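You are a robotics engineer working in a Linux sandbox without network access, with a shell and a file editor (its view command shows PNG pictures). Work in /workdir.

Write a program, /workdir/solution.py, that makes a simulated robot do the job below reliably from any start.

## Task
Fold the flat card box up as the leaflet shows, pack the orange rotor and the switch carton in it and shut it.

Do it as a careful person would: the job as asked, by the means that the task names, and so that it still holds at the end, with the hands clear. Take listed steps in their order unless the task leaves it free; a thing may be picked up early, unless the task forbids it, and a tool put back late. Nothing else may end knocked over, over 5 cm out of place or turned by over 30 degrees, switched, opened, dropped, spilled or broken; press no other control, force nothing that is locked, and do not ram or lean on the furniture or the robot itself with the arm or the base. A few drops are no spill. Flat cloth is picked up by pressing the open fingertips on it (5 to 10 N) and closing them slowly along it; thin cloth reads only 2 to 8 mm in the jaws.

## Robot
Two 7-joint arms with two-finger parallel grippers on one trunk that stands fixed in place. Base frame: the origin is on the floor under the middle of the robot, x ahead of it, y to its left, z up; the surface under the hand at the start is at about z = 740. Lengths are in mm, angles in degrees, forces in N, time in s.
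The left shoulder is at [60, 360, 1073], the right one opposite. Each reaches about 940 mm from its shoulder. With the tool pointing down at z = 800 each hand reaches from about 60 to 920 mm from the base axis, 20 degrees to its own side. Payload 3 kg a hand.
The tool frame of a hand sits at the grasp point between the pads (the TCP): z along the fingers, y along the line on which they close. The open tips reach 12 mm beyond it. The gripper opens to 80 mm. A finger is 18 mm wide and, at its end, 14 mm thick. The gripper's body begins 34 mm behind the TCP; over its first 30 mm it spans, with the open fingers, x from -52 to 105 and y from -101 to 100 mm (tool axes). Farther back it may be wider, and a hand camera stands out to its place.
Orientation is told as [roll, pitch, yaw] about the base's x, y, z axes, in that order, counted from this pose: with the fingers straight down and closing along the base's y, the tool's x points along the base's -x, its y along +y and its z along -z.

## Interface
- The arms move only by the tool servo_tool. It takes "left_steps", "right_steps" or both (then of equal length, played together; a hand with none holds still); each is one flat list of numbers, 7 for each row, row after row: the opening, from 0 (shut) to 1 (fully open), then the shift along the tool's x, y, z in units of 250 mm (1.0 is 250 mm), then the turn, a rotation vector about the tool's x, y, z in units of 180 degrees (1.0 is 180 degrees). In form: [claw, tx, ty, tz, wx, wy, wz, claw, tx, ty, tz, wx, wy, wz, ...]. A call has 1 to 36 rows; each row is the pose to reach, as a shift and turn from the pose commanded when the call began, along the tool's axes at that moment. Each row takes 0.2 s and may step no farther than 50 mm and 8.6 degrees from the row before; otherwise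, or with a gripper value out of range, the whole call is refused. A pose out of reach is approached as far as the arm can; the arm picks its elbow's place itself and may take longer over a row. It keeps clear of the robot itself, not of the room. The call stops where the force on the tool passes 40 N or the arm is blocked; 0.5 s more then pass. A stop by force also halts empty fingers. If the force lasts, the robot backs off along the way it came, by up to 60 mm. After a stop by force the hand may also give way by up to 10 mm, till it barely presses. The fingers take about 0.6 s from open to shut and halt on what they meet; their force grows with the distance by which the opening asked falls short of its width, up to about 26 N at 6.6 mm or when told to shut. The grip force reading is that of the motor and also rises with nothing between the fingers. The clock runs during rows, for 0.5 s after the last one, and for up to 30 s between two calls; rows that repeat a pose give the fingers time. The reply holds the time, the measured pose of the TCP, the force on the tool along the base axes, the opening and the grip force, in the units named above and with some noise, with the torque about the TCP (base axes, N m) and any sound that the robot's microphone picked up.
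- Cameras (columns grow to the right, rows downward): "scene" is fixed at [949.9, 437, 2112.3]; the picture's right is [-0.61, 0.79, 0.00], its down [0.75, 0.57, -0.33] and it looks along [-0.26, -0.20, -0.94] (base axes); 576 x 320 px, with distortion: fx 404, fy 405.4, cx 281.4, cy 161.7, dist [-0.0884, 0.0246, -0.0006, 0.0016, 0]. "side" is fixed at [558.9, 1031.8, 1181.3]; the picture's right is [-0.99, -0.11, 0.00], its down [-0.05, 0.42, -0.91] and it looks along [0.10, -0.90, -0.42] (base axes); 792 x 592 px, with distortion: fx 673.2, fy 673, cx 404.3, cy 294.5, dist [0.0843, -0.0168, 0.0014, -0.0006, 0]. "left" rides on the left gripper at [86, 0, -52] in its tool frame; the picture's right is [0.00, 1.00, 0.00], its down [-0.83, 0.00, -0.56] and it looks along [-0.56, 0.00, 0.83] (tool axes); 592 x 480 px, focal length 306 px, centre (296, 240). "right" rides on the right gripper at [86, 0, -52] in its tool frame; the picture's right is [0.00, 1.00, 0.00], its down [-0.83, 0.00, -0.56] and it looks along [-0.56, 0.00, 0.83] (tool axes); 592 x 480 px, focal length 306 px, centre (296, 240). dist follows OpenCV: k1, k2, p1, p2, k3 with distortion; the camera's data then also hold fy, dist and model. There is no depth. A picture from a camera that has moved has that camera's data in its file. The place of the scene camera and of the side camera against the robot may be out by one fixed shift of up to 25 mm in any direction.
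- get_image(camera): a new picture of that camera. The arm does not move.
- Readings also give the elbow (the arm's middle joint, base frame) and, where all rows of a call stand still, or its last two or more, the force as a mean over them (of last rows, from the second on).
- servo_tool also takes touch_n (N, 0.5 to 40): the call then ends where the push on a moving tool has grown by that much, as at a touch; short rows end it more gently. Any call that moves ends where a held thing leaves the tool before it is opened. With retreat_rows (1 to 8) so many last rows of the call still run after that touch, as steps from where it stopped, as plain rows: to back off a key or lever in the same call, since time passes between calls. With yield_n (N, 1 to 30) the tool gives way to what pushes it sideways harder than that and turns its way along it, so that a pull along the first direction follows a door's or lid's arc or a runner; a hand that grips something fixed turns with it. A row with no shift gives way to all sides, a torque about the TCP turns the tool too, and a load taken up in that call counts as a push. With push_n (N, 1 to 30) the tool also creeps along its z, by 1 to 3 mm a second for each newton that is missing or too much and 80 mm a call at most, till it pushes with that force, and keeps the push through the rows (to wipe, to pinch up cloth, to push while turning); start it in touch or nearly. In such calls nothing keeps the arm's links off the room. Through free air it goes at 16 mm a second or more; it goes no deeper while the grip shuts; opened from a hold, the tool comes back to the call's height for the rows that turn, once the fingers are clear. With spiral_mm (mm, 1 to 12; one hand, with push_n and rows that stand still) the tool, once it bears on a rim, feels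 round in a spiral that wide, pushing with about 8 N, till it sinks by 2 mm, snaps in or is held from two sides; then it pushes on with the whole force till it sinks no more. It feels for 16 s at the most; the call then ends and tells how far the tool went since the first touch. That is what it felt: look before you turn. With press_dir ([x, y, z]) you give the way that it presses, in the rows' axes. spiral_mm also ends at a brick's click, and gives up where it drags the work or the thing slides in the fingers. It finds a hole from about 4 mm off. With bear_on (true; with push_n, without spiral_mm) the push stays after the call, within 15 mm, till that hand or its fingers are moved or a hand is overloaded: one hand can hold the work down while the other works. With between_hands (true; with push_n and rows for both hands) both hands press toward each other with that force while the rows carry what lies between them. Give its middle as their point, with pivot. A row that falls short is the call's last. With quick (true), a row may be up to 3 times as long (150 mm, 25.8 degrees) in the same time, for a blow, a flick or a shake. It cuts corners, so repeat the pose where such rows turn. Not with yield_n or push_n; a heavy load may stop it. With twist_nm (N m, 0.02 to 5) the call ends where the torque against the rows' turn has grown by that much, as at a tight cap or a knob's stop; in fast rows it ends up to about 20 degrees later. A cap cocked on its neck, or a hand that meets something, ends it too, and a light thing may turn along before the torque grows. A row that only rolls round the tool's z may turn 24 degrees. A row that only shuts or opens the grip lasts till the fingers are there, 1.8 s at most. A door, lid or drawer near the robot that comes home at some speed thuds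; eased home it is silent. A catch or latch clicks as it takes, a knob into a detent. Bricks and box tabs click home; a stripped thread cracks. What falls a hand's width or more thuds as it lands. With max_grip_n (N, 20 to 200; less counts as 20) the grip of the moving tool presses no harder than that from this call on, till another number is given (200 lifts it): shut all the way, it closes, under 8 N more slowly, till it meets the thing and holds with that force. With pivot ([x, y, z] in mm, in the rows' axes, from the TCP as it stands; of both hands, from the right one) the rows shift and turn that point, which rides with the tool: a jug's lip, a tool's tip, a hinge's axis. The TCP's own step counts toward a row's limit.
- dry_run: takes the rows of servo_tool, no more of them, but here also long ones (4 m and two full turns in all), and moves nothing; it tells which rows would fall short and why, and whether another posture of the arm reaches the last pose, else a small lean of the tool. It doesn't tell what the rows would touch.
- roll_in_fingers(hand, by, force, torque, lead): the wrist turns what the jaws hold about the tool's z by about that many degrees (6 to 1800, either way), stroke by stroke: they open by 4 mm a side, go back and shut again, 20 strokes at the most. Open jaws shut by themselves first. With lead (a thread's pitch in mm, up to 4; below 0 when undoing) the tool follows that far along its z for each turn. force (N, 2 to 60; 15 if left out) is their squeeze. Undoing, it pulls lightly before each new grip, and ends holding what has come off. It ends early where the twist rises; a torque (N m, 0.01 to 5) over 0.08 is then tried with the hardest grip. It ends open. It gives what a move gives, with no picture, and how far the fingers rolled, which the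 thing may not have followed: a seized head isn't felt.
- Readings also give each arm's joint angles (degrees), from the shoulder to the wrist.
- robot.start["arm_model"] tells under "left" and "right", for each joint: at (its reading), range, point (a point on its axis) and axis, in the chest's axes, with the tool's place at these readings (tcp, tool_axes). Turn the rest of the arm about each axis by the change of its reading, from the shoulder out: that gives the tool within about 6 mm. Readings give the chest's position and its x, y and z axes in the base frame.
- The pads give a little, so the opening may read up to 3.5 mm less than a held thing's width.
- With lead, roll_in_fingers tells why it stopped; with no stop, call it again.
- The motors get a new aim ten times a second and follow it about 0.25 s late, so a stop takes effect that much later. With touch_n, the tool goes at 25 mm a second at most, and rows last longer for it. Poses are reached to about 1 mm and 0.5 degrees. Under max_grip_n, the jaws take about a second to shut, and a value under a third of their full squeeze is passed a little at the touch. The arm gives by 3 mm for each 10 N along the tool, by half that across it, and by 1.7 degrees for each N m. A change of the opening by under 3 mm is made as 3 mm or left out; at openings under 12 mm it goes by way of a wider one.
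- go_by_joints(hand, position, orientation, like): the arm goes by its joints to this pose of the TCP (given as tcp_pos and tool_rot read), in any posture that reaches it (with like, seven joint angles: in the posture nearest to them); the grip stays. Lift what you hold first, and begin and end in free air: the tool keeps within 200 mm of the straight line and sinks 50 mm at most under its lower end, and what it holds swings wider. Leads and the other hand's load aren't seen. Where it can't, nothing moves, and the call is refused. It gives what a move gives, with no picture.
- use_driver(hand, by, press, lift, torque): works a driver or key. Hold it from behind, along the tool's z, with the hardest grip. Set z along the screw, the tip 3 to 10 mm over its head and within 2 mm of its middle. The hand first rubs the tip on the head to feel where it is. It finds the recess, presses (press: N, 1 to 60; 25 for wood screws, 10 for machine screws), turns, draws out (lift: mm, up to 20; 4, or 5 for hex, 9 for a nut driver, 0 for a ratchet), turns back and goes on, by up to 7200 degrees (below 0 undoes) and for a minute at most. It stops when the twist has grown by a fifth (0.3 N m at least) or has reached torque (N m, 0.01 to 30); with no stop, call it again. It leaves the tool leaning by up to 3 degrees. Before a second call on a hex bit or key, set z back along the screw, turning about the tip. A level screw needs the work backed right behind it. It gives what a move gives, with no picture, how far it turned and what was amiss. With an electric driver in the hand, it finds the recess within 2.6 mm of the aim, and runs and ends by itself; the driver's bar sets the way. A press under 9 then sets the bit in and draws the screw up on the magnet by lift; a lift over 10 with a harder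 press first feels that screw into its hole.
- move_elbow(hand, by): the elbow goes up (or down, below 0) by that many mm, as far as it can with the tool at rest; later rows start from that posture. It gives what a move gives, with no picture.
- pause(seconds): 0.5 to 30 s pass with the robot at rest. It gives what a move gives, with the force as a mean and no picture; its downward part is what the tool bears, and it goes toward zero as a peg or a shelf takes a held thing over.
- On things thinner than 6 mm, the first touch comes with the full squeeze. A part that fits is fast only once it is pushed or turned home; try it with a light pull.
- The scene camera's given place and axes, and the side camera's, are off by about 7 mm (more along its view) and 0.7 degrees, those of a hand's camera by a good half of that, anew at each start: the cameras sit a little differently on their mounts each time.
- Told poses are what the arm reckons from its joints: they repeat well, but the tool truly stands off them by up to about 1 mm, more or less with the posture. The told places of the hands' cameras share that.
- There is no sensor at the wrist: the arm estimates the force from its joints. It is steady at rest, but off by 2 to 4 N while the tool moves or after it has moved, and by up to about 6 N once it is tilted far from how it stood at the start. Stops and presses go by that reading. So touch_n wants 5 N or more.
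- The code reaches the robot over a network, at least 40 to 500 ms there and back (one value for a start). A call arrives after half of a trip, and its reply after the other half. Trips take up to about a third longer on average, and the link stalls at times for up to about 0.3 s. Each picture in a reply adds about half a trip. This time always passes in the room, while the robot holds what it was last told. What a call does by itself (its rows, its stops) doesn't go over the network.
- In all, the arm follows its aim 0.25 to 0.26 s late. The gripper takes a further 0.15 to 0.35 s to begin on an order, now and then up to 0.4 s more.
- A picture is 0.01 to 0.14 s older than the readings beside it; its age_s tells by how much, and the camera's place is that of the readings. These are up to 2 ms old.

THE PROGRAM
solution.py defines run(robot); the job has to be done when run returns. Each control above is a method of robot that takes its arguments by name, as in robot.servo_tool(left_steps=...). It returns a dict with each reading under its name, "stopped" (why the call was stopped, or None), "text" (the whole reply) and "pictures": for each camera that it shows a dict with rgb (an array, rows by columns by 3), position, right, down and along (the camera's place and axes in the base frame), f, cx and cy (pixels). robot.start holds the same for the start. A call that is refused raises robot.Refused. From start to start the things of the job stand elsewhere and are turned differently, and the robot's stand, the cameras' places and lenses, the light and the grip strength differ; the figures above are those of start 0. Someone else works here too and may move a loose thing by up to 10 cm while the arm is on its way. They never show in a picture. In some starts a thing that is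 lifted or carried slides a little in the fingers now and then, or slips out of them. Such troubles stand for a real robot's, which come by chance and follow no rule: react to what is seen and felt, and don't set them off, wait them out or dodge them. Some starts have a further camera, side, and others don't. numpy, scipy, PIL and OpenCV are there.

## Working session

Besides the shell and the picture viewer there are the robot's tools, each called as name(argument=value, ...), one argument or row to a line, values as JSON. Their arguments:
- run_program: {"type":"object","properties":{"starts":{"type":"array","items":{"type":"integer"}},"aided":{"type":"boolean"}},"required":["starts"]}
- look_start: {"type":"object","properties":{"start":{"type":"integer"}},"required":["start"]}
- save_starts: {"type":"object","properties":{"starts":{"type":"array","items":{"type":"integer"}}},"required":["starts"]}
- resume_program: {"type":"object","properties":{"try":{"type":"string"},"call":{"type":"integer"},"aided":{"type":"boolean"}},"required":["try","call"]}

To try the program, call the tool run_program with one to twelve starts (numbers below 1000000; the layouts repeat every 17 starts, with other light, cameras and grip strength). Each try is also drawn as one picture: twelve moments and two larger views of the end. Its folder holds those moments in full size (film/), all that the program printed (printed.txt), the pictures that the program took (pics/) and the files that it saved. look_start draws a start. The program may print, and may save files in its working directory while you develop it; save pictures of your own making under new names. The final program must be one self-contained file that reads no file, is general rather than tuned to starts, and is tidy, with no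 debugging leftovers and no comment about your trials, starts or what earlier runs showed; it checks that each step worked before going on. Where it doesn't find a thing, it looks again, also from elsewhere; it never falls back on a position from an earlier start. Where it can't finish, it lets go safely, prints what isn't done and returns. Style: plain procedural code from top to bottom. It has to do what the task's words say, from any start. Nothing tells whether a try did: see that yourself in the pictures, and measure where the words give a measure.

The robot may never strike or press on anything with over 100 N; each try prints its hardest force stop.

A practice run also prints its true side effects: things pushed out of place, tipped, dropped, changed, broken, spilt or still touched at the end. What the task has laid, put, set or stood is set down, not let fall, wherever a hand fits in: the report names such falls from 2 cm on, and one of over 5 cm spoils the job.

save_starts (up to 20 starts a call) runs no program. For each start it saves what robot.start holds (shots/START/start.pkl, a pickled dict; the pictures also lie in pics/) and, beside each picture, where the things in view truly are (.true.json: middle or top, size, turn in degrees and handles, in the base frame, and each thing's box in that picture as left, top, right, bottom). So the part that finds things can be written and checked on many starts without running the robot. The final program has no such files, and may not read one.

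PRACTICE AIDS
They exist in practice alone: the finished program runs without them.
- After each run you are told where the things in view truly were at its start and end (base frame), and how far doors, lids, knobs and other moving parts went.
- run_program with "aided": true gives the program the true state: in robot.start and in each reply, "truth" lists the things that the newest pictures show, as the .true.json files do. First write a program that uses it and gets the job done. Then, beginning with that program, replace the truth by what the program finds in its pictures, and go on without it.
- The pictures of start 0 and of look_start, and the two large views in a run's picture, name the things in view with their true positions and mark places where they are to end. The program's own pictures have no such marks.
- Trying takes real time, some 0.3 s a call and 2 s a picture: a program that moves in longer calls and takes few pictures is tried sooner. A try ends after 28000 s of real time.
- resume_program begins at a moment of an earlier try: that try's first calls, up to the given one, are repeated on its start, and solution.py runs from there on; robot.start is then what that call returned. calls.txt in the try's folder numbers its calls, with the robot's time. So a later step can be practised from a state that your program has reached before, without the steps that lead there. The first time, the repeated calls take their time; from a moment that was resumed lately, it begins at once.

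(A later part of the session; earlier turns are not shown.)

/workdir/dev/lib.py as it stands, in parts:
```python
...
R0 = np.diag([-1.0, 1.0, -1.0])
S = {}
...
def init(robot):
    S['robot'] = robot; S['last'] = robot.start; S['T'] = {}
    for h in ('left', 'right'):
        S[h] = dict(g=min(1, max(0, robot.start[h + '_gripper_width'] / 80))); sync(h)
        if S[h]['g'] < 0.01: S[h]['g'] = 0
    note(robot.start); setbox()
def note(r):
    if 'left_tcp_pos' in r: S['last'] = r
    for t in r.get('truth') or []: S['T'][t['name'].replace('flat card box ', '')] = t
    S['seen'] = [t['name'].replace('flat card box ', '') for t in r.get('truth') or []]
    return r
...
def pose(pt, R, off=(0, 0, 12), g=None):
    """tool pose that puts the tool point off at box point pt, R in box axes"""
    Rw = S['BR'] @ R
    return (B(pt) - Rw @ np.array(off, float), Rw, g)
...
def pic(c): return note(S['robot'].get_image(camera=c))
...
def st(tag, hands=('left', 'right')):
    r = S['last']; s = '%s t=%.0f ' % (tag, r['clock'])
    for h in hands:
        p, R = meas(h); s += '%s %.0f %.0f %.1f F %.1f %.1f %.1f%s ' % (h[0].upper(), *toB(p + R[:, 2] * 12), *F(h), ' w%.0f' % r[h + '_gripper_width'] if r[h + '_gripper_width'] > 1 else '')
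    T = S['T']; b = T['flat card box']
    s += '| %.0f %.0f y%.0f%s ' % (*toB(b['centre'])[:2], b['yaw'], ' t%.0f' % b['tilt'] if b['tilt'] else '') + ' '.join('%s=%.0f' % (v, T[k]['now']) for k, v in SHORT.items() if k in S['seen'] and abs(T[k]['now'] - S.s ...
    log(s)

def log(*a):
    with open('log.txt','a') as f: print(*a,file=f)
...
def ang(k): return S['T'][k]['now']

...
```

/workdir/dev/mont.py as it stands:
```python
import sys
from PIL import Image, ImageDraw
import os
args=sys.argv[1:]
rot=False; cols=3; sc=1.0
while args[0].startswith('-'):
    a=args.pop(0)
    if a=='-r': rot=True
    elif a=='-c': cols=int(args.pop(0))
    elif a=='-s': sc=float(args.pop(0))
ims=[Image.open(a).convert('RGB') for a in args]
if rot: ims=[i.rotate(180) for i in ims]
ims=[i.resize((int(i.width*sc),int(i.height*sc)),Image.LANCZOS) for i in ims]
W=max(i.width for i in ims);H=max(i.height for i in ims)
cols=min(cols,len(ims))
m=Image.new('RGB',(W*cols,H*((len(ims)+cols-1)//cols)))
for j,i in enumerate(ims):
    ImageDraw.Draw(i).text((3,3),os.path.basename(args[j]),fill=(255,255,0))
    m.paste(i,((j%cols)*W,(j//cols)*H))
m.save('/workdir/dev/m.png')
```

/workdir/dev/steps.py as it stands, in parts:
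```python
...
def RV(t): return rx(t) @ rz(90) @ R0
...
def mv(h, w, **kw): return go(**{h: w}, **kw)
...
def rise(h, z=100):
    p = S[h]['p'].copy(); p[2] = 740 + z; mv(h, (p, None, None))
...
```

```bash
cd /workdir; dev/L
```

```text
/workdir/runs/028_start1
a t=307 L 2 88 44.6 F -2.8 4.3 13.4 w50 R 1 -77 23.3 F 2.3 -1.0 2.8 w22 | -0 -0 y2 Ls=91 Rs=90 LB=84 RB=82 fw=89 wt=93 iw=65
w27 t=309 R -0 -74 20.8 F 1.3 -1.9 1.8 w27 | 0 1 y2 fw=90 wt=95 iw=58
down t=311 R -0 -74 11.6 F 1.3 -0.9 3.4 w27 | 0 1 y2 wt=97 iw=61
up t=313 R -0 -74 12.3 F 2.1 0.1 -0.1 w27 | 0 1 y2 
w22 t=316 R -0 -76 14.3 F 0.4 -2.0 1.9 w24 | 1 1 y2 fw=89 wt=94 iw=68
ff 10.9 []
w17 t=318 R -0 -78 15.4 F 0.8 2.6 1.9 w20 | 1 1 y2 t1 wt=85 iw=80
ff 19.2 []
w13 t=321 R -0 -81 16.1 F 1.9 -0.5 0.1 w14 | 1 -0 y2 t1 wt=72 iw=101
ff 9.3 []
shut t=323 R -0 -83 15.4 F 1.1 0.2 -0.9 w9 | 1 1 y1 fw=90 wt=69 iw=111
ff 43.6 []
shut t=325 R -0 -83 16.9 F 2.3 0.6 -1.9 w9 | 1 1 y1 t1 
ff 42.8 []
shut t=327 R -1 -83 19.2 F 2.0 0.7 -3.0 w9 | 1 -0 y1 t2 Rs=91 bw=2
ff 42.9 []
```

```bash
cd /workdir; tail -3 runs/028_start1/calls.txt; dev/mont.py -c 2 runs/028_start1/pics/*.png 2>/dev/null || python3 dev/mont.py -c 2 runs/028_start1/pics/*.png; dev/mk <<'E'
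def run(robot):
    init(robot); h='right'; R=[h]
    def snd():
        t=S['last']['text']; log('ff', S['last']['right_finger_force'], [l for l in t.split('\n') if 'sound' in l or 'click' in l or 'hear' in l])
    try:
        mv(h, pose([0, -83, 15], R0, g=0), hold=2); st('dn', R); snd()
        mv(h, pose([0, -83, 15], R0, g=13/80), hold=4); st('w13', R); snd()
        for z in (12,10,8,6):
            mv(h, pose([0, -83, z], R0), hold=2); st('z', R); snd()
        mv(h, pose([0, -83, 7], R0, g=0), hold=5); st('shut', R); snd()
        mv(h, pose([0, -83, 12], R0, g=.3), hold=5); st('open', R); snd()
        rise(h, 110); st('up', R)
        rise('left', 130); note(robot.pause(seconds=3))
        pic('side'); st('end')
    except Halt as e: log('halt', e)
E
```

```text
159 327.1 s servo_tool
160 327.6 s get_image
161 328.2 s get_image
```

resume_program(
  try="028_start1",
  call=158,
  aided=true,
)

```text
start 1: the program ran to its end; ended at 348 s after 12 calls; force stops 0; side effects: none; picture: runs/029_start1/film.png
truly, at the start (base frame, mm): flat card box middle [599.0, 76.0, 741.0], turned 0.0 degrees; orange rotor middle [602.0, -228.0, 749.0], turned -91.0 degrees; flat card box inside top [599.0, 77.0, 743.0], turned 0.0 degrees; switch carton middle [424.0, -190.0, 749.0], turned -151.0 degrees; flat card box left side middle [481.0, 76.0, 741.0], turned to 0.0 degrees (shut 90.0, open 0.0); flat card box inner wall middle [598.0, -97.0, 741.0], turned to -0.0 degrees (shut 90.0, open 0.0); flat card box left back ear middle [482.0, 189.0, 741.0], turned to 0.0 degrees (shut 90.0, open 0.0); flat card box back wall middle [600.0, 189.0, 741.0], turned to -0.0 degrees (shut 90.0, open 0.0); flat card box wall top middle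 [599.0, -68.0, 741.0], turned to -0.0 degrees (shut 90.0, open 0.0); flat card box left front ear middle [481.0, -36.0, 741.0], turned to -0.0 degrees (shut 90.0, open 0.0); flat card box front wall middle [599.0, -38.0, 741.0], turned to -0.0 degrees (shut 90.0, open 0.0); flat card box left lid wing middle [493.0, 301.0, 741.0], turned to 0.0 degrees (shut 90.0, open 0.0); flat card box right side middle [717.0, 75.0, 741.0], turned to 0.0 degrees (shut 90.0, open 0.0); flat card box lid middle [600.0, 297.0, 741.0], turned to 0.0 degrees (shut 90.0, open 0.0); flat card box right back ear middle [718.0, 188.0, 741.0], turned to 0.0 degrees (shut 90.0, open 0.0); flat card box right front ear middle [717.0, -38.0, 741.0], turned to -0.0 degrees (shut 90.0, open 0.0)
truly, at the end (base frame, mm): flat card box middle [536.0, 71.0, 742.0], turned 2.0 degrees; orange rotor middle [602.0, -228.0, 749.0], turned -91.0 degrees; flat card box inside top [536.0, 72.0, 743.0], turned 2.0 degrees; switch carton middle [424.0, -190.0, 749.0], turned -151.0 degrees; flat card box inner wall middle [539.0, -22.0, 797.0], turned to 60.0 degrees (shut 90.0, open 0.0); flat card box wall top middle [539.0, -48.0, 786.0], turned to 52.5 degrees (shut 90.0, open 0.0); flat card box front wall middle [539.0, -33.0, 762.0], turned to 51.2 degrees (shut 90.0, open 0.0); flat card box left front ear middle [473.0, -16.0, 771.0], turned to 87.0 degrees (shut 90.0, open 0.0); flat card box right back ear middle [600.0, 162.0, 772.0], turned to 77.3 degrees (shut 90.0, open 0.0); flat card box left back ear middle [467.0, 158.0, 771.0], turned to 77.9 degrees (shut 90.0, open 0.0); flat card box back wall middle [533.0, 184.0, 742.0], turned to -0.1 degrees (shut 90.0, open 0.0); flat card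 box left side middle [441.0, 68.0, 768.0], turned to 82.8 degrees (shut 90.0, open 0.0); flat card box right side middle [631.0, 73.0, 768.0], turned to 82.7 degrees (shut 90.0, open 0.0); flat card box lid middle [530.0, 292.0, 741.0], turned to 0.1 degrees (shut 90.0, open 0.0); flat card box right lid wing middle [637.0, 298.0, 742.0], turned to 0.1 degrees (shut 90.0, open 0.0); flat card box left lid wing middle [422.0, 292.0, 742.0], turned to 0.1 degrees (shut 90.0, open 0.0)
truly, parts that move: flat card box left side turns from 90 (shut) to 0 (open) degrees: 0 at the start, 0 to 91.6 on the way, 82.8 at the end; flat card box inner wall turns from 90 (shut) to 0 (open) degrees: -0 at the start, -0 to 111.1 on the way, 60 at the end; flat card box left back ear turns from 90 (shut) to 0 (open) degrees: 0 at the start, 0 to 84.1 on the way, 77.9 at the end; flat card box back wall turns from 90 (shut) to 0 (open) degrees: -0 at the start, -0.1 to 5.3 on the way, -0.1 at the end; flat card box wall top turns from 90 (shut) to 0 (open) degrees: -0 at the start, -0 to 97 on the way, 52.5 at the end; flat card box left front ear turns from 90 (shut) to 0 (open) degrees: -0 at the start, -0 to 87 on the way, 87 at the end; flat card box front wall turns from 90 (shut) to 0 (open) degrees: -0 at the start, -0 to 90.4 on the way, 51.2 at the end; flat card box left lid wing turns from 90 (shut) to 0 (open) degrees: 0 at the start, 0 to 0.1 on the way, 0.1 at the end
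```

```bash
cd /workdir; dev/L
```

```text
/workdir/runs/029_start1
dn t=327 R 0 -83 15.5 F -0.7 0.1 -1.7 w9 | 0 -1 y2 Ls=92 Rs=91 LB=84 RB=83 fw=90 wt=69 iw=111
ff 42.8 []
w13 t=329 R 0 -82 15.8 F 1.5 0.3 0.4 w13 | 0 -1 y2 LB=83 wt=70 iw=105
ff 0.6 []
z t=331 R 0 -82 12.9 F 2.4 -0.4 2.4 w14 | 0 -2 y2 RB=81
ff 1.5 []
z t=333 R 0 -82 11.9 F 0.9 -1.0 6.2 w14 | 0 -2 y2 
ff 1.9 []
z t=334 R 0 -82 11.9 F -0.3 -2.1 10.0 w14 | 0 -2 y2 
ff 2.3 []
z t=336 R 0 -82 11.9 F -2.4 -3.6 14.6 w14 | 0 -2 y2 
ff 2.1 []
shut t=338 R 1 -84 11.9 F -2.2 -6.6 14.2 w9 | 1 -1 y2 iw=110
ff 42.4 []
open t=340 R 0 -82 12.2 F 0.7 1.5 1.1 w24 | 1 -1 y2 fw=89 iw=97
ff 1.0 []
up t=342 R -0 -83 97.8 F 0.9 0.2 -1.0 w24 | 1 -7 y2 t5 LB=81 RB=80 fw=52 wt=55 iw=63 bw=5
end t=347 L -0 87 113.1 F -0.6 2.3 0.6 w52 R 0 -83 97.6 F 1.0 -1.1 -0.5 w24 | 0 -7 y2 Ls=83 Rs=83 LF=87 LB=78 RB=77 fw=51 wt=52 iw=60 bw=-0
```

```bash
cd /workdir; sed -n '148,161p' runs/028_start1/calls.txt | tr '\n' ';'; dev/mk <<'E'
def run(robot):
    init(robot); h='right'; R=[h]
    def snd():
        t=S['last']['text']; log('ff', S['last']['right_finger_force'], [l for l in t.split('\n') if 'sound' in l or 'click' in l or 'hear' in l])
    try:
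        st('s')
        mv(h, pose([0, -83, 15], R0, g=9/80), hold=5); st('w9', R); snd()
        for z in (12,10,8,6,4):
            mv(h, pose([0, -83, z], R0), hold=2); st('z', R); snd()
        mv(h, pose([0, -83, 6], R0, g=.3), hold=5); st('open', R); snd()
        rise(h, 110); st('up', R)
        rise('left', 130); note(robot.pause(seconds=3))
        pic('side'); st('end')
    except Halt as e: log('halt', e)
E
```

```text
148 306.6 s servo_tool;149 309.0 s servo_tool;150 311.2 s servo_tool;151 312.8 s servo_tool;152 313.3 s get_image;153 314.1 s get_image;154 316.2 s servo_tool;155 318.2 s servo_tool;156 320.7 s servo_tool;157 323.2 s servo_tool;158 325.1 s servo_tool;159 327.1 s servo_tool;160 327.6 s get_image;161 328.2 s get_image;
```

resume_program(
  try="028_start1",
  call=155,
  aided=true,
)

```text
start 1: the program ran to its end; ended at 340 s after 11 calls; force stops 0; side effects: none; picture: runs/030_start1/film.png
truly, at the start (base frame, mm): flat card box middle [599.0, 76.0, 741.0], turned 0.0 degrees; orange rotor middle [602.0, -228.0, 749.0], turned -91.0 degrees; flat card box inside top [599.0, 77.0, 743.0], turned 0.0 degrees; switch carton middle [424.0, -190.0, 749.0], turned -151.0 degrees; flat card box left side middle [481.0, 76.0, 741.0], turned to 0.0 degrees (shut 90.0, open 0.0); flat card box inner wall middle [598.0, -97.0, 741.0], turned to -0.0 degrees (shut 90.0, open 0.0); flat card box left back ear middle [482.0, 189.0, 741.0], turned to 0.0 degrees (shut 90.0, open 0.0); flat card box back wall middle [600.0, 189.0, 741.0], turned to -0.0 degrees (shut 90.0, open 0.0); flat card box wall top middle [599.0, -68.0, 741.0], turned to -0.0 degrees (shut 90.0, open 0.0); flat card box left front ear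 middle [481.0, -36.0, 741.0], turned to -0.0 degrees (shut 90.0, open 0.0); flat card box front wall middle [599.0, -38.0, 741.0], turned to -0.0 degrees (shut 90.0, open 0.0); flat card box left lid wing middle [493.0, 301.0, 741.0], turned to 0.0 degrees (shut 90.0, open 0.0); flat card box right side middle [717.0, 75.0, 741.0], turned to 0.0 degrees (shut 90.0, open 0.0); flat card box lid middle [600.0, 297.0, 741.0], turned to 0.0 degrees (shut 90.0, open 0.0); flat card box right back ear middle [718.0, 188.0, 741.0], turned to 0.0 degrees (shut 90.0, open 0.0); flat card box right front ear middle [717.0, -38.0, 741.0], turned to -0.0 degrees (shut 90.0, open 0.0)
truly, at the end (base frame, mm): flat card box middle [536.0, 75.0, 742.0], turned 2.0 degrees; orange rotor middle [602.0, -228.0, 749.0], turned -91.0 degrees; flat card box inside top [536.0, 77.0, 743.0], turned 2.0 degrees; switch carton middle [424.0, -190.0, 749.0], turned -151.0 degrees; flat card box inner wall middle [539.0, -17.0, 797.0], turned to 60.1 degrees (shut 90.0, open 0.0); flat card box wall top middle [540.0, -43.0, 787.0], turned to 51.9 degrees (shut 90.0, open 0.0); flat card box front wall middle [539.0, -28.0, 763.0], turned to 52.3 degrees (shut 90.0, open 0.0); flat card box left front ear middle [473.0, -13.0, 771.0], turned to 85.8 degrees (shut 90.0, open 0.0); flat card box right back ear middle [599.0, 166.0, 771.0], turned to 79.4 degrees (shut 90.0, open 0.0); flat card box left back ear middle [467.0, 161.0, 771.0], turned to 80.2 degrees (shut 90.0, open 0.0); flat card box back wall middle [532.0, 188.0, 741.0], turned to -0.0 degrees (shut 90.0, open 0.0); flat card box right side middle [630.0, 78.0, 768.0], turned to 83.3 degrees (shut 90.0, open 0.0); flat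 card box left side middle [441.0, 72.0, 768.0], turned to 83.1 degrees (shut 90.0, open 0.0); flat card box lid middle [528.0, 296.0, 741.0], turned to 0.0 degrees (shut 90.0, open 0.0); flat card box right lid wing middle [636.0, 303.0, 742.0], turned to 0.1 degrees (shut 90.0, open 0.0); flat card box left lid wing middle [420.0, 296.0, 742.0], turned to 0.1 degrees (shut 90.0, open 0.0)
truly, parts that move: flat card box left side turns from 90 (shut) to 0 (open) degrees: 0 at the start, 0 to 91.5 on the way, 83.1 at the end; flat card box inner wall turns from 90 (shut) to 0 (open) degrees: -0 at the start, -0 to 109.5 on the way, 60.1 at the end; flat card box left back ear turns from 90 (shut) to 0 (open) degrees: 0 at the start, 0 to 83.9 on the way, 80.2 at the end; flat card box back wall turns from 90 (shut) to 0 (open) degrees: -0 at the start, -0 to 0.8 on the way, -0 at the end; flat card box wall top turns from 90 (shut) to 0 (open) degrees: -0 at the start, -0 to 97 on the way, 51.9 at the end; flat card box left front ear turns from 90 (shut) to 0 (open) degrees: -0 at the start, -0 to 85.8 on the way, 85.8 at the end; flat card box front wall turns from 90 (shut) to 0 (open) degrees: -0 at the start, -0 to 90.4 on the way, 52.3 at the end; flat card box left lid wing turns from 90 (shut) to 0 (open) degrees: 0 at the start, 0 to 0.1 on the way, 0.1 at the end
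```

```bash
cd /workdir; dev/L
```

```text
/workdir/runs/030_start1
s t=318 L 1 89 44.3 F -1.2 4.9 13.7 w50 R -1 -78 15.7 F 0.8 2.6 1.9 w20 | 0 0 y2 t1 Ls=91 Rs=91 LB=84 RB=83 fw=89 wt=85 iw=80
w9 t=321 R 0 -85 14.0 F 2.1 -3.3 1.9 w11 | 1 -3 y2 LB=81 RB=80 fw=90 wt=69 iw=109
ff 7.4 []
z t=322 R 1 -85 14.0 F 0 -4.6 7.4 w11 | 1 -3 y2 
ff 7.7 []
z t=324 R 1 -85 13.0 F -0.1 -4.9 8.2 w11 | 1 -3 y2 
ff 7.7 []
z t=326 R 1 -85 12.1 F -1.9 -6.1 12.6 w11 | 1 -3 y2 
ff 7.8 []
z t=327 R 1 -85 12.0 F -1.1 -6.6 15.0 w11 | 1 -3 y2 
ff 8.1 []
z t=329 R 1 -85 12.0 F -3.0 -8.1 19.8 w11 | 1 -3 y2 
ff 7.4 []
open t=331 R 1 -85 11.9 F -0.9 -4.8 14.5 w23 | 1 -3 y2 
ff 0.0 []
up t=333 R 1 -82 96.6 F 1.0 1.5 0.2 w23 | 1 -3 y2 
end t=340 L 1 88 114.1 F -2.3 1.7 0.5 w52 R 1 -82 96.6 F 1.5 0.9 -0.5 w23 | 0 -3 y2 Ls=83 Rs=83 LF=86 fw=52 wt=52 iw=60
```

```bash
cd /workdir; ls runs/028_start1/pics/; python3 dev/mont.py -c 2 runs/028_start1/pics/*right.png runs/027_start1/pics/*left.png; cat dev/ortho.py
```

```text
196_side.json
196_side.png
197_right.json
197_right.png
205_side.json
205_side.png
206_right.json
206_right.png
import json,numpy as np,cv2,glob
def load(fn):
    c=json.load(open(fn+'.json')); c['rgb']=cv2.imread(fn+'.png')[:,:,::-1].copy(); return c
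def project(c,P):
    P=np.asarray(P,float)-np.array(c['position'])
    x=P@np.array(c['right']);y=P@np.array(c['down']);z=P@np.array(c['along'])
    x=x/z;y=y/z
    if 'dist' in c:
        k1,k2,p1,p2,k3=c['dist'];r2=x*x+y*y;s=1+k1*r2+k2*r2*r2+k3*r2**3
        x,y=x*s+2*p1*x*y+p2*(r2+2*x*x),y*s+p1*(r2+2*y*y)+2*p2*x*y
    return np.stack([c['cx']+c['f']*x,c['cy']+c.get('fy',c['f'])*y],-1),z
def ortho(c,cen,yaw,ur=(-170,170),vr=(-220,370),z=743,s=2.5):
    v=np.arange(vr[1],vr[0],-1/s);u=np.arange(ur[1],ur[0],-1/s)
    V,U=np.meshgrid(v,u);a=np.radians(yaw)
    P=np.stack([cen[0]+U*np.cos(a)-V*np.sin(a),cen[1]+U*np.sin(a)+V*np.cos(a),0*U+z],-1)
    q,d=project(c,P)
    return cv2.remap(c['rgb'],q[...,0].astype('f4')-0.5,q[...,1].astype('f4')-0.5,cv2.INTER_CUBIC)
if __name__=='__main__':
    for s in range(17):
        T={}
        for c in ['scene','side','left','right']:
            for t in json.load(open(f'shots/{s}/pics/000_{c}.true.json'))['things']: T[t['name']]=t
        if s==0: acc={}
        b=T['flat card box']
        # yaw from pivots
        yaw=b['yaw']
        if 'flat card box lid' in T and 'flat card box inner wall' in T:
            d=np.array(T['flat card box lid']['centre'])-T['flat card box inner wall']['centre']; yaw=np.degrees(np.arctan2(-d[0],d[1]))
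        a=np.radians(yaw);M=np.array([[np.cos(a),np.sin(a),0],[-np.sin(a),np.cos(a),0],[0,0,1]])
        for n,t in T.items():
            if 'pivot' in t:
                acc.setdefault(n,[]).append(np.r_[M@(np.array(t['pivot'])-b['centre']),M@(np.array(t['centre'])-b['centre']), M@(np.array(t.get('handles',[t['centre']])[0])-b['centre'])])
    for n,v in acc.items(): print(n,len(v),np.round(np.mean(v,0),1), np.round(np.std(v,0).max(),1))
    c=load('shots/1/pics/000_left')
    im=ortho(c,(599,76),0).copy()
    for v in range(-200,371,50):
        x=int((370-v)*2.5);cv2.line(im,(x,0),(x,12),(255,255,255));cv2.putText(im,str(v),(x,25),0,.4,(255,255,255))
    for u in range(-150,151,50):
        y=int((170-u)*2.5);cv2.line(im,(0,y),(12,y),(255,255,255));cv2.putText(im,str(u),(14,y),0,.4,(255,255,255))
    cv2.imwrite('dev/m.png',im[:,:,::-1])
```

View /workdir/dev/m.png

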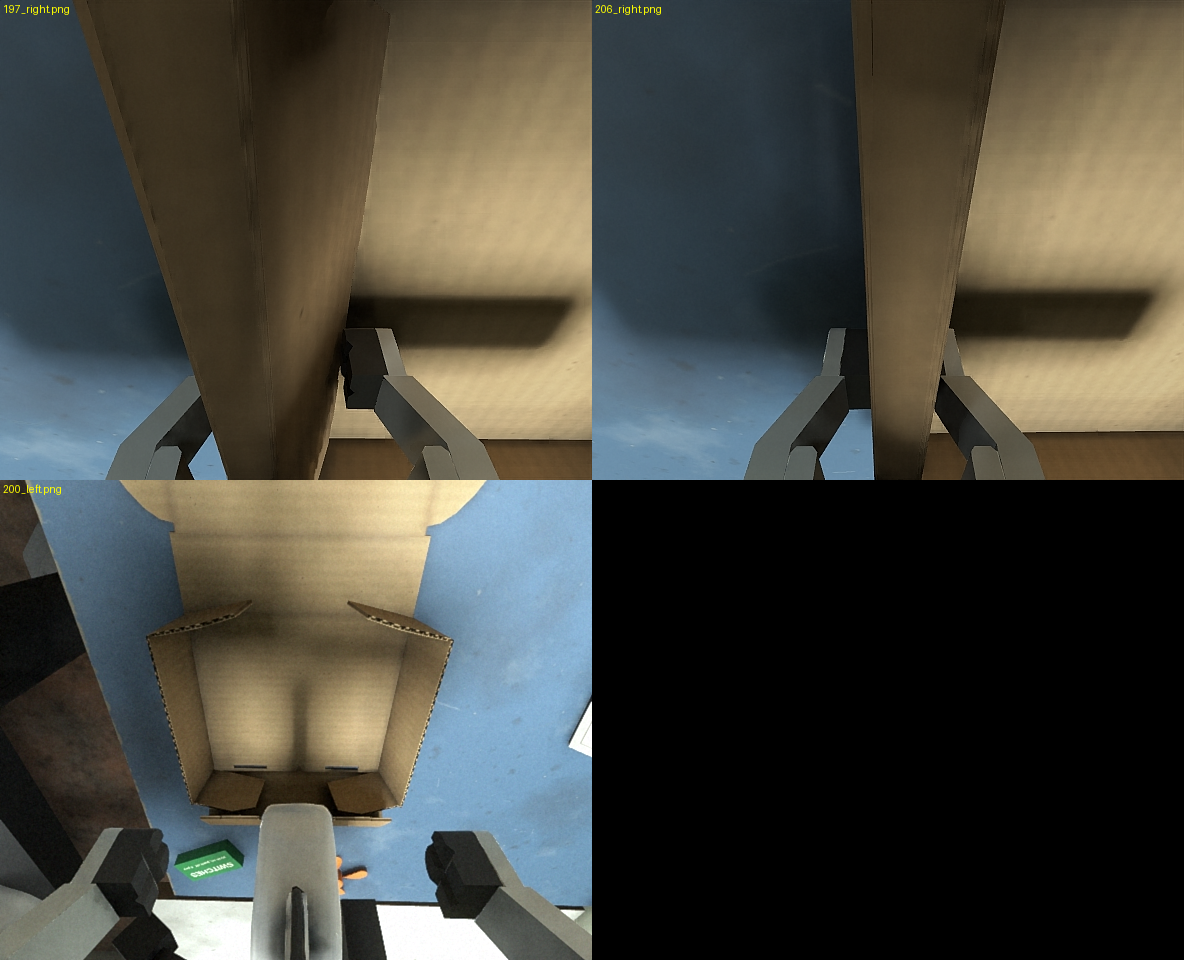

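```bash
cd /workdir; dev/mk <<'E'
def run(robot):
    init(robot); h='right'; R=[h]
    def snd():
        t=S['last']['text']; log('ff', S['last']['right_finger_force'], [l for l in t.split('\n') if 'sound' in l or 'click' in l or 'hear' in l])
    try:
        st('s'); log(S['T']['inner wall'], S['T']['wall top'])
        mv(h, pose([0, -83, 7], R0, g=0), step=2, hold=3); st('press', R); snd()
        mv(h, pose([0, -83, 7], R0, g=.2), hold=5); st('open', R); snd()
        mv(h, pose([0, -83, 4], R0), step=2, hold=3); st('press', R); snd()
        mv(h, pose([0, -83, 4], R0, g=0), hold=5); st('shut', R); snd()
        mv(h, pose([0, -83, 4], R0, g=.2), hold=5); st('open', R); snd()
        rise(h, 70); st('up', R)
        mv(h, pose([0, 0, 110], RV(0), g=1)); pic(h)
        st('end')
    except Halt as e: log('halt', e)
E
```

```text
(no output)
```

resume_program(
  try="028_start1",
  call=157,
  aided=true,
)

```text
start 1: the program ran to its end; ended at 342 s after 8 calls; force stops 0; side effects: spares right back ear is still touched; spares left back ear is still touched; picture: runs/031_start1/film.png
truly, at the start (base frame, mm): flat card box middle [599.0, 76.0, 741.0], turned 0.0 degrees; orange rotor middle [602.0, -228.0, 749.0], turned -91.0 degrees; flat card box inside top [599.0, 77.0, 743.0], turned 0.0 degrees; switch carton middle [424.0, -190.0, 749.0], turned -151.0 degrees; flat card box left side middle [481.0, 76.0, 741.0], turned to 0.0 degrees (shut 90.0, open 0.0); flat card box inner wall middle [598.0, -97.0, 741.0], turned to -0.0 degrees (shut 90.0, open 0.0); flat card box left back ear middle [482.0, 189.0, 741.0], turned to 0.0 degrees (shut 90.0, open 0.0); flat card box back wall middle [600.0, 189.0, 741.0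], turned to -0.0 degrees (shut 90.0, open 0.0); flat card box wall top middle [599.0, -68.0, 741.0], turned to -0.0 degrees (shut 90.0, open 0.0); flat card box left front ear middle [481.0, -36.0, 741.0], turned to -0.0 degrees (shut 90.0, open 0.0); flat card box front wall middle [599.0, -38.0, 741.0], turned to -0.0 degrees (shut 90.0, open 0.0); flat card box left lid wing middle [493.0, 301.0, 741.0], turned to 0.0 degrees (shut 90.0, open 0.0); flat card box right side middle [717.0, 75.0, 741.0], turned to 0.0 degrees (shut 90.0, open 0.0); flat card box lid middle [600.0, 297.0, 741.0], turned to 0.0 degrees (shut 90.0, open 0.0); flat card box right back ear middle [718.0, 188.0, 741.0], turned to 0.0 degrees (shut 90.0, open 0.0); flat card box right front ear middle [717.0, -38.0, 741.0], turned to -0.0 degrees (shut 90.0, open 0.0)
truly, at the end (base frame, mm): flat card box middle [536.0, 78.0, 741.0], turned 1.0 degrees; orange rotor middle [602.0, -228.0, 749.0], turned -91.0 degrees; flat card box inside top [536.0, 79.0, 743.0], turned 1.0 degrees; switch carton middle [424.0, -190.0, 749.0], turned -151.0 degrees; flat card box back wall middle [533.0, 191.0, 741.0], turned to 0.0 degrees (shut 90.0, open 0.0); flat card box right back ear middle [596.0, 166.0, 767.0], turned to 82.4 degrees (shut 90.0, open 0.0); flat card box left back ear middle [472.0, 162.0, 767.0], turned to 83.9 degrees (shut 90.0, open 0.0); flat card box wall top middle [538.0, -6.0, 796.0], turned to 69.7 degrees (shut 90.0, open 0.0); flat card box inner wall middle [538.0, -2.0, 771.0], turned to 108.4 degrees (shut 90.0, open 0.0); flat card box front wall middle [538.0, -9.0, 768.0], turned to 89.8 degrees (shut 90.0, open 0.0); flat card box left side middle [445.0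, 75.0, 768.0], turned to 91.5 degrees (shut 90.0, open 0.0); flat card box right side middle [627.0, 80.0, 768.0], turned to 91.5 degrees (shut 90.0, open 0.0); flat card box lid middle [531.0, 299.0, 741.0], turned to -0.0 degrees (shut 90.0, open 0.0); flat card box right lid wing middle [638.0, 305.0, 742.0], turned to 0.1 degrees (shut 90.0, open 0.0); flat card box left lid wing middle [423.0, 300.0, 742.0], turned to 0.1 degrees (shut 90.0, open 0.0); flat card box lid flap middle [528.0, 402.0, 742.0], turned to 0.0 degrees (shut 90.0, open 0.0)
truly, parts that move: flat card box left side turns from 90 (shut) to 0 (open) degrees: 0 at the start, 0 to 91.6 on the way, 91.5 at the end; flat card box inner wall turns from 90 (shut) to 0 (open) degrees: -0 at the start, -0 to 110.6 on the way, 108.4 at the end; flat card box left back ear turns from 90 (shut) to 0 (open) degrees: 0 at the start, 0 to 84.1 on the way, 83.9 at the end; flat card box back wall turns from 90 (shut) to 0 (open) degrees: -0 at the start, -0 to 0.8 on the way, 0 at the end; flat card box wall top turns from 90 (shut) to 0 (open) degrees: -0 at the start, -0 to 85.2 on the way, 69.7 at the end; flat card box left front ear turns from 90 (shut) to 0 (open) degrees: -0 at the start, -0 to -0 on the way, -0 at the end; flat card box front wall turns from 90 (shut) to 0 (open) degrees: -0 at the start, -0 to 90.3 on the way, 89.8 at the end; flat card box left lid wing turns from 90 (shut) to 0 (open) degrees: 0 at the start, 0 to 0.1 on the way, 0.1 at the end
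```

```bash
cd /workdir; dev/L
```

```text
/workdir/runs/031_start1
s t=323 L 1 88 44.4 F -0.3 2.7 14.3 w50 R -0 -83 15.5 F 1.1 0.2 -0.9 w9 | 0 0 y1 Ls=91 Rs=91 LB=84 RB=83 fw=90 wt=69 iw=111
{'name': 'flat card box inner wall', 'centre': [538.0, -2.0, 772.0], 'handles': [[538.0, -3.0, 754.0]], 'moves': 'turns', 'axis': [-1.0, 03, 0.0], 'pivot': [538.0, -2.0, 798.0], 'now': 110.6, 'shut_open': [90.0, 0.0]} {'name': 'flat card box wall top', 'centre': [538.0, -5.0, 797.0], 'moves': 'turns', 'axis': [-1.0, 03, 0.0], 'pivot': [538.0, -9.0, 796.0], 'now': 69.4, 'shut_open': [90.0, 0.0]}
press t=326 R 0 -83 14.2 F -6.2 -4.4 15.5 w9 | 0 0 y2 
ff 42.8 []
open t=329 R 0 -83 14.3 F 0.9 2.4 -0.7 w16 | 0 -1 y1 wt=71 iw=104
ff 1.1 []
press t=331 R 1 -82 11.9 F -2.4 -3.4 16.2 w16 | 0 -1 y2 iw=103
ff 0.1 []
shut t=333 R 2 -83 12.0 F -2.7 -3.4 16.5 w9 | 0 0 y1 iw=109
ff 43.4 []
open t=336 R 2 -83 12.0 F 1.7 -0.5 -0.8 w16 | 0 0 y1 
ff 0.0 []
up t=338 R -0 -83 58.3 F 0.5 0.8 -0.6 w16 | 0 0 y1 
end t=341 L 1 88 44.5 F -0.7 3.5 14.3 w51 R -0 1 109.5 F -0.4 -1.6 0.2 w80 | 0 0 y1 iw=108
```

```bash
cd /workdir; ls runs/031_start1/pics/; python3 dev/mont.py -c 2 -s 2 runs/031_start1/pics/*right.png
```

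```text
212_right.json
212_right.png
```

View /workdir/dev/m.png

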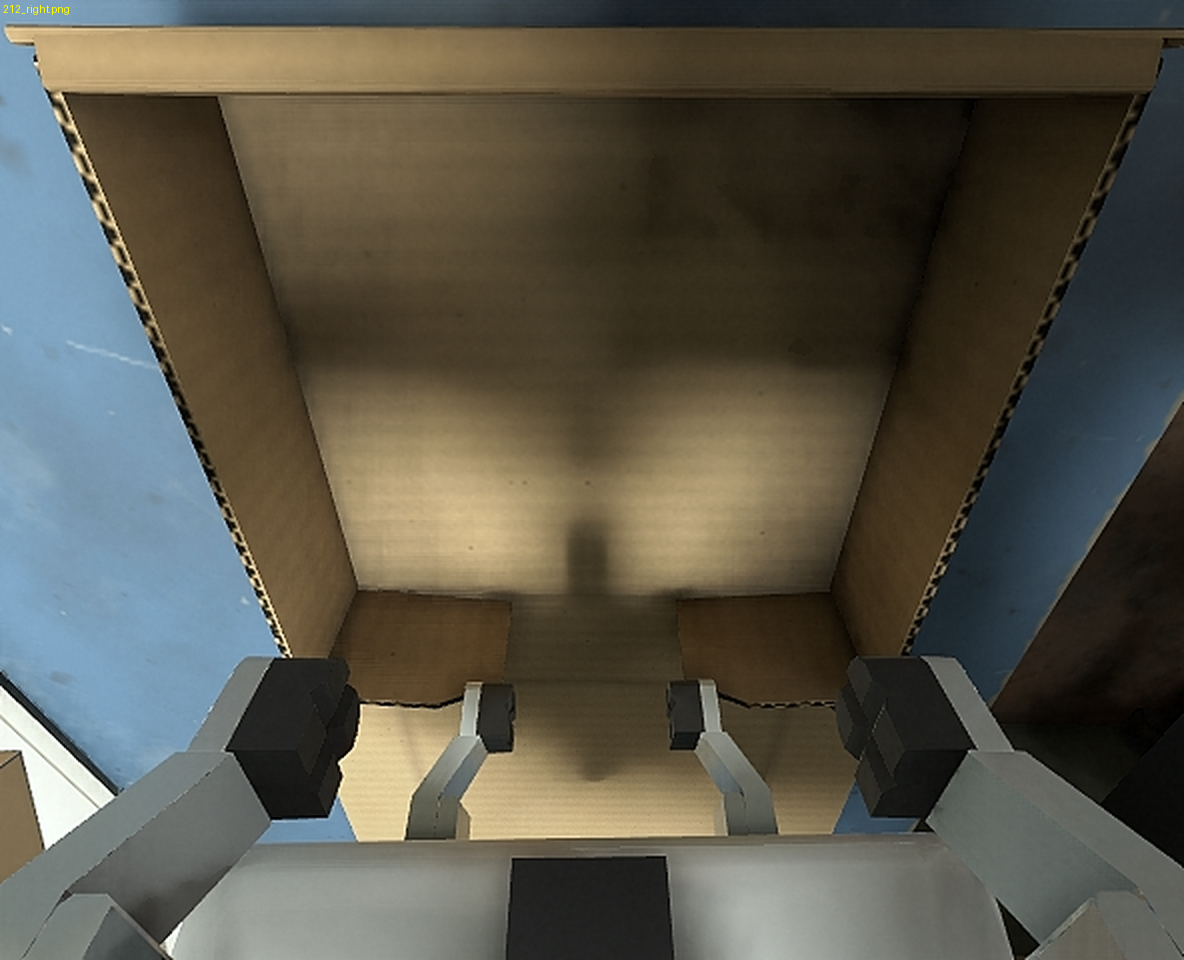

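```bash
cd /workdir; tail -8 runs/031_start1/calls.txt | tr '\n' ';'; dev/mk <<'E'
def run(robot):
    init(robot); h='right'; R=[h]
    def snd():
        t=S['last']['text']; log('ff', S['last']['right_finger_force'], ang('front wall'), ang('wall top'), ang('inner wall'), [l for l in t.split('\n') if 'sound' in l or 'click' in l or 'hear' in l])
    try:
        st('s'); snd(); pic('left')
        for z in (8,5,2):
            mv(h, pose([0, -83, z], R0), step=2, hold=2); st('press', R); snd()
        mv(h, pose([0, -83, 3], R0, g=6/80), hold=5); st('w6', R); snd()
        mv(h, pose([0, -83, 1], R0), hold=3); st('more', R); snd(); pic('left')
        mv(h, pose([0, -83, 12], R0, g=.2), hold=5); st('open', R); snd()
        rise(h, 70); st('up', R); snd(); pic('left')
    except Halt as e: log('halt', e)
E
```

```text
158 325.7 s servo_tool;159 328.9 s servo_tool;160 330.8 s servo_tool;161 333.4 s servo_tool;162 336.3 s servo_tool;163 337.7 s servo_tool;164 341.1 s servo_tool;165 341.5 s get_image;
```

resume_program(
  try="031_start1",
  call=162,
  aided=true,
)

```text
start 1: the program ran to its end; ended at 346 s after 6 calls; force stops 1, the hardest at 42 N; side effects: spares front is still touched; spares inner is still touched; spares right back ear is still touched; spares left back ear is still touched; picture: runs/032_start1/film.png
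truly, at the start (base frame, mm): flat card box middle [599.0, 76.0, 741.0], turned 0.0 degrees; orange rotor middle [602.0, -228.0, 749.0], turned -91.0 degrees; flat card box inside top [599.0, 77.0, 743.0], turned 0.0 degrees; switch carton middle [424.0, -190.0, 749.0], turned -151.0 degrees; flat card box left side middle [481.0, 76.0, 741.0], turned to 0.0 degrees (shut 90.0, open 0.0); flat card box inner wall middle [598.0, -97.0, 741.0], turned to -0.0 degrees (shut 90.0, open 0.0); flat card box left back ear middle [482.0, 189.0, 741.0], turned to 0.0 degrees (shut 90.0, open 0.0); flat card box back wall middle [600.0, 189.0, 741.0], turned to -0.0 degrees (shut 90.0, open 0.0); flat card box wall top middle [599.0, -68.0, 741.0], turned to -0.0 degrees (shut 90.0, open 0.0); flat card box left front ear middle [481.0, -36.0, 741.0], turned to -0.0 degrees (shut 90.0, open 0.0); flat card box front wall middle [599.0, -38.0, 741.0], turned to -0.0 degrees (shut 90.0, open 0.0); flat card box left lid wing middle [493.0, 301.0, 741.0], turned to 0.0 degrees (shut 90.0, open 0.0); flat card box right side middle [717.0, 75.0, 741.0], turned to 0.0 degrees (shut 90.0, open 0.0); flat card box lid middle [600.0, 297.0, 741.0], turned to 0.0 degrees (shut 90.0, open 0.0); flat card box right back ear middle [718.0, 188.0, 741.0], turned to 0.0 degrees (shut 90.0, open 0.0); flat card box right front ear middle [717.0, -38.0, 741.0], turned to -0.0 degrees (shut 90.0, open 0.0)
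truly, at the end (base frame, mm): flat card box middle [537.0, 78.0, 741.0], turned 1.0 degrees; orange rotor middle [602.0, -228.0, 749.0], turned -91.0 degrees; flat card box inside top [537.0, 80.0, 743.0], turned 1.0 degrees; switch carton middle [424.0, -190.0, 749.0], turned -151.0 degrees; flat card box front wall middle [539.0, -9.0, 768.0], turned to 89.9 degrees (shut 90.0, open 0.0); flat card box inner wall middle [539.0, -2.0, 771.0], turned to 108.9 degrees (shut 90.0, open 0.0); flat card box wall top middle [539.0, -5.0, 796.0], turned to 71.2 degrees (shut 90.0, open 0.0); flat card box back wall middle [534.0, 191.0, 741.0], turned to 0.0 degrees (shut 90.0, open 0.0); flat card box right back ear middle [597.0, 167.0, 768.0], turned to 81.7 degrees (shut 90.0, open 0.0); flat card box left back ear middle [473.0, 163.0, 767.0], turned to 83.6 degrees (shut 90.0, open 0.0); flat card box right side middle [628.0, 80.0, 768.0], turned to 90.8 degrees (shut 90.0, open 0.0); flat card box left side middle [446.0, 76.0, 768.0], turned to 91.2 degrees (shut 90.0, open 0.0); flat card box lid middle [532.0, 299.0, 741.0], turned to -0.0 degrees (shut 90.0, open 0.0); flat card box right lid wing middle [639.0, 305.0, 742.0], turned to 0.1 degrees (shut 90.0, open 0.0); flat card box left lid wing middle [424.0, 300.0, 742.0], turned to 0.1 degrees (shut 90.0, open 0.0); flat card box lid flap middle [529.0, 403.0, 742.0], turned to 0.0 degrees (shut 90.0, open 0.0)
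truly, parts that move: flat card box left side turns from 90 (shut) to 0 (open) degrees: 0 at the start, 0 to 91.6 on the way, 91.2 at the end; flat card box inner wall turns from 90 (shut) to 0 (open) degrees: -0 at the start, -0 to 110.5 on the way, 108.9 at the end; flat card box left back ear turns from 90 (shut) to 0 (open) degrees: 0 at the start, 0 to 84.1 on the way, 83.6 at the end; flat card box back wall turns from 90 (shut) to 0 (open) degrees: -0 at the start, -0 to -0 on the way, 0 at the end; flat card box wall top turns from 90 (shut) to 0 (open) degrees: -0 at the start, -0 to 71.4 on the way, 71.2 at the end; flat card box left front ear turns from 90 (shut) to 0 (open) degrees: -0 at the start, -0 to -0 on the way, -0 at the end; flat card box front wall turns from 90 (shut) to 0 (open) degrees: -0 at the start, -0 to 90.5 on the way, 89.9 at the end; flat card box left lid wing turns from 90 (shut) to 0 (open) degrees: 0 at the start, 0 to 0.1 on the way, 0.1 at the end
```

```bash
cd /workdir; dev/L
```

```text
/workdir/runs/032_start1
s t=336 L 1 88 44.4 F -0.3 3.4 13.5 w51 R 2 -83 12.1 F 1.7 -0.5 -0.8 w16 | -0 0 y1 Ls=92 Rs=91 LB=84 RB=83 fw=90 wt=70 iw=109
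ff 0.0 89.8 69.7 108.7 []
press t=339 R 2 -82 11.9 F 0.7 -6.1 23.9 w16 | -0 0 y1 
ff 0.1 90.2 69.6 108.6 []
press t=341 R 2 -82 11.9 F 0.7 -5.8 29.4 w16 | -0 0 y1 
ff 0.1 90.3 69.6 108.6 []
press t=342 R 2 -81 11.9 F -2.0 -7.8 36.2 w16 | -0 0 y1 
ff 0.0 90.5 69.4 108.6 []
w6 t=345 R 2 -82 11.9 F -2.0 -9.7 35.1 w10 | -0 0 y1 
ff 23.6 89.9 69.7 108.4 []
 >> stopped in row 2 (right hand): the force on the tool passed its limit at 42 N 
HALT t=346 L 2 89 46.4 F -0.1 3.3 2.3 w52 R 3 -83 11.9 F -0.4 -3.7 4.3 w9 | 1 0 y1 wt=71
halt stopped in row 2 (right hand): the force on the tool passed its limit at 42 N (the readings are from after the stop); the commanded pose is now the measured one
```

```bash
cd /workdir; ls runs/032_start1/pics/; python3 -c "
from PIL import Image; import glob
f=sorted(glob.glob('runs/032_start1/pics/*left.png'))[0]
im=Image.open(f); a=im.resize((im.width,im.height)); b=im.crop((196,280,396,440)).resize((800,640),Image.LANCZOS)
m=Image.new('RGB',(592+800,640)); m.paste(a,(0,0)); m.paste(b,(592,0)); m.save('dev/m.png')"
```

```text
210_left.json
210_left.png
```

View /workdir/dev/m.png

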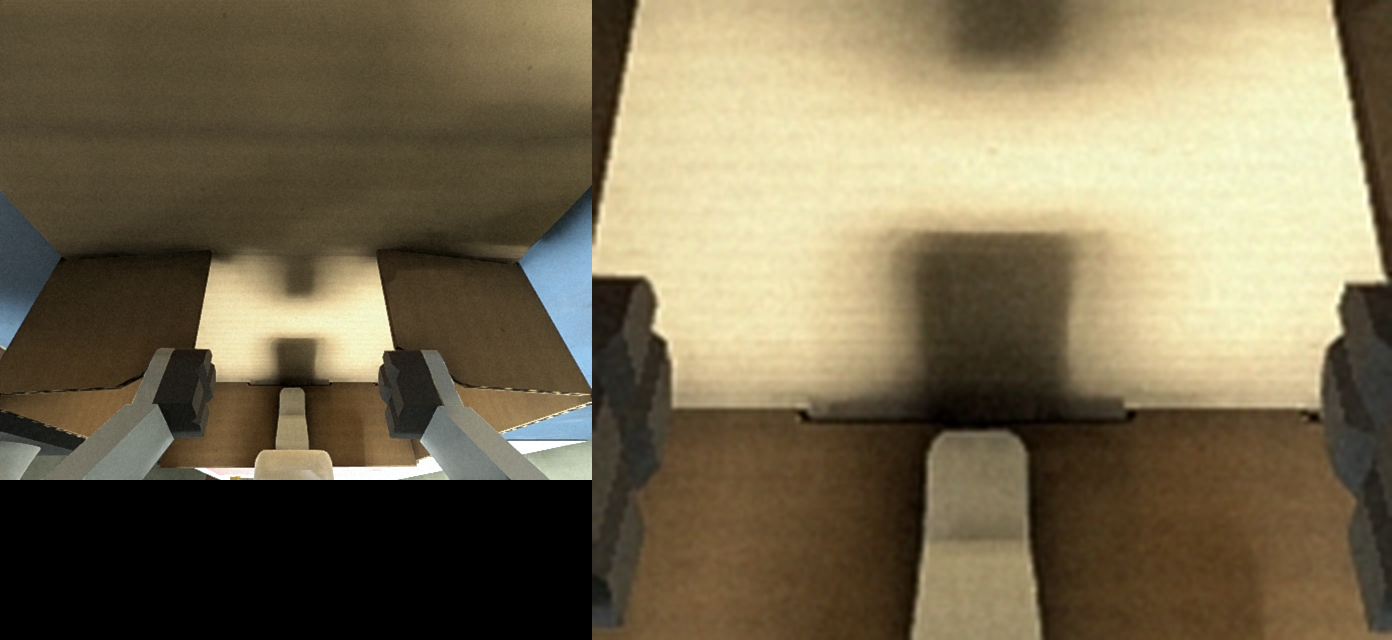

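```bash
cd /workdir; dev/mk <<'E'
def run(robot):
    init(robot); h='right'; R=[h]
    def snd():
        t=S['last']['text']; log('ff', S['last']['right_finger_force'], ang('front wall'), ang('wall top'), ang('inner wall'), [l for l in t.split('\n') if 'sound' in l or 'click' in l or 'hear' in l])
    try:
        st('s'); snd()
        mv(h, pose([0, -83, 14], R0, g=7.5/80), hold=5); st('w7.5', R); snd()
        for z in (11,9,7,5,3.5):
            mv(h, pose([0, -83, z], R0), step=2, hold=2); st('press', R); snd()
            if ang('wall top')>85: break
        pic('left')
        mv(h, pose([0, -83, 12], R0, g=.2), hold=5); st('open', R); snd()
        rise(h, 70); st('up', R); snd(); pic('left')
        rise('left', 130); note(robot.pause(seconds=3))
        pic('side'); st('end')
    except Halt as e: log('halt', e)
E
```

```text
(no output)
```

resume_program(
  try="028_start1",
  call=155,
  aided=true,
)

```text
start 1: the program ran to its end; ended at 320 s after 1 calls; force stops 1, the hardest at 40 N; side effects: spares front is still touched; spares inner is still touched; spares right back ear is still touched; spares left back ear is still touched; picture: runs/033_start1/film.png
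truly, at the start (base frame, mm): flat card box middle [599.0, 76.0, 741.0], turned 0.0 degrees; orange rotor middle [602.0, -228.0, 749.0], turned -91.0 degrees; flat card box inside top [599.0, 77.0, 743.0], turned 0.0 degrees; switch carton middle [424.0, -190.0, 749.0], turned -151.0 degrees; flat card box left side middle [481.0, 76.0, 741.0], turned to 0.0 degrees (shut 90.0, open 0.0); flat card box inner wall middle [598.0, -97.0, 741.0], turned to -0.0 degrees (shut 90.0, open 0.0); flat card box left back ear middle [482.0, 189.0, 741.0], turned to 0.0 degrees (shut 90.0, open 0.0); flat card box back wall middle [600.0, 189.0, 741.0], turned to -0.0 degrees (shut 90.0, open 0.0); flat card box wall top middle [599.0, -68.0, 741.0], turned to -0.0 degrees (shut 90.0, open 0.0); flat card box left front ear middle [481.0, -36.0, 741.0], turned to -0.0 degrees (shut 90.0, open 0.0); flat card box front wall middle [599.0, -38.0, 741.0], turned to -0.0 degrees (shut 90.0, open 0.0); flat card box left lid wing middle [493.0, 301.0, 741.0], turned to 0.0 degrees (shut 90.0, open 0.0); flat card box right side middle [717.0, 75.0, 741.0], turned to 0.0 degrees (shut 90.0, open 0.0); flat card box lid middle [600.0, 297.0, 741.0], turned to 0.0 degrees (shut 90.0, open 0.0); flat card box right back ear middle [718.0, 188.0, 741.0], turned to 0.0 degrees (shut 90.0, open 0.0); flat card box right front ear middle [717.0, -38.0, 741.0], turned to -0.0 degrees (shut 90.0, open 0.0)
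truly, at the end (base frame, mm): flat card box middle [537.0, 77.0, 741.0], turned 2.0 degrees; orange rotor middle [602.0, -228.0, 749.0], turned -91.0 degrees; flat card box inside top [537.0, 79.0, 743.0], turned 2.0 degrees; switch carton middle [424.0, -190.0, 749.0], turned -151.0 degrees; flat card box front wall middle [539.0, -9.0, 768.0], turned to 90.0 degrees (shut 90.0, open 0.0); flat card box inner wall middle [539.0, -2.0, 771.0], turned to 108.1 degrees (shut 90.0, open 0.0); flat card box wall top middle [539.0, -6.0, 796.0], turned to 69.5 degrees (shut 90.0, open 0.0); flat card box back wall middle [533.0, 191.0, 741.0], turned to 0.0 degrees (shut 90.0, open 0.0); flat card box right back ear middle [596.0, 167.0, 768.0], turned to 81.3 degrees (shut 90.0, open 0.0); flat card box left back ear middle [472.0, 162.0, 767.0], turned to 82.7 degrees (shut 90.0, open 0.0); flat card box left side middle [446.0, 75.0, 768.0], turned to 91.2 degrees (shut 90.0, open 0.0); flat card box right side middle [628.0, 80.0, 768.0], turned to 90.7 degrees (shut 90.0, open 0.0); flat card box lid middle [530.0, 298.0, 741.0], turned to -0.0 degrees (shut 90.0, open 0.0); flat card box right lid wing middle [638.0, 305.0, 742.0], turned to 0.1 degrees (shut 90.0, open 0.0); flat card box left lid wing middle [422.0, 299.0, 742.0], turned to 0.1 degrees (shut 90.0, open 0.0); flat card box lid flap middle [527.0, 402.0, 742.0], turned to 0.0 degrees (shut 90.0, open 0.0)
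truly, parts that move: flat card box left side turns from 90 (shut) to 0 (open) degrees: 0 at the start, 0 to 91.4 on the way, 91.2 at the end; flat card box inner wall turns from 90 (shut) to 0 (open) degrees: -0 at the start, -0 to 108.1 on the way, 108.1 at the end; flat card box left back ear turns from 90 (shut) to 0 (open) degrees: 0 at the start, 0 to 83.9 on the way, 82.7 at the end; flat card box back wall turns from 90 (shut) to 0 (open) degrees: -0 at the start, -0 to 0.8 on the way, 0 at the end; flat card box wall top turns from 90 (shut) to 0 (open) degrees: -0 at the start, -0 to 85.2 on the way, 69.5 at the end; flat card box left front ear turns from 90 (shut) to 0 (open) degrees: -0 at the start, -0 to -0 on the way, -0 at the end; flat card box front wall turns from 90 (shut) to 0 (open) degrees: -0 at the start, -0 to 90 on the way, 90 at the end; flat card box left lid wing turns from 90 (shut) to 0 (open) degrees: 0 at the start, 0 to 0.1 on the way, 0.1 at the end
```

```bash
cd /workdir; dev/L
```

```text
/workdir/runs/033_start1
s t=318 L 1 89 44.3 F -1.2 4.9 13.7 w50 R -1 -78 15.7 F 0.8 2.6 1.9 w20 | 0 0 y2 t1 Ls=91 Rs=91 LB=84 RB=83 fw=89 wt=85 iw=80
ff 19.5 88.8 85.2 79.8 []
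 >> stopped in row 3 (left hand): the force on the tool passed its limit at 40 N 
HALT t=320 L 3 89 46.4 F -3.3 2.7 5.8 w52 R 0 -83 13.9 F 1.5 -2.9 1.0 w11 | 1 -1 y2 LB=82 RB=81 fw=90 wt=70 iw=108
halt stopped in row 3 (left hand): the force on the tool passed its limit at 40 N (the readings are from after the stop); the commanded pose is now the measured one
```

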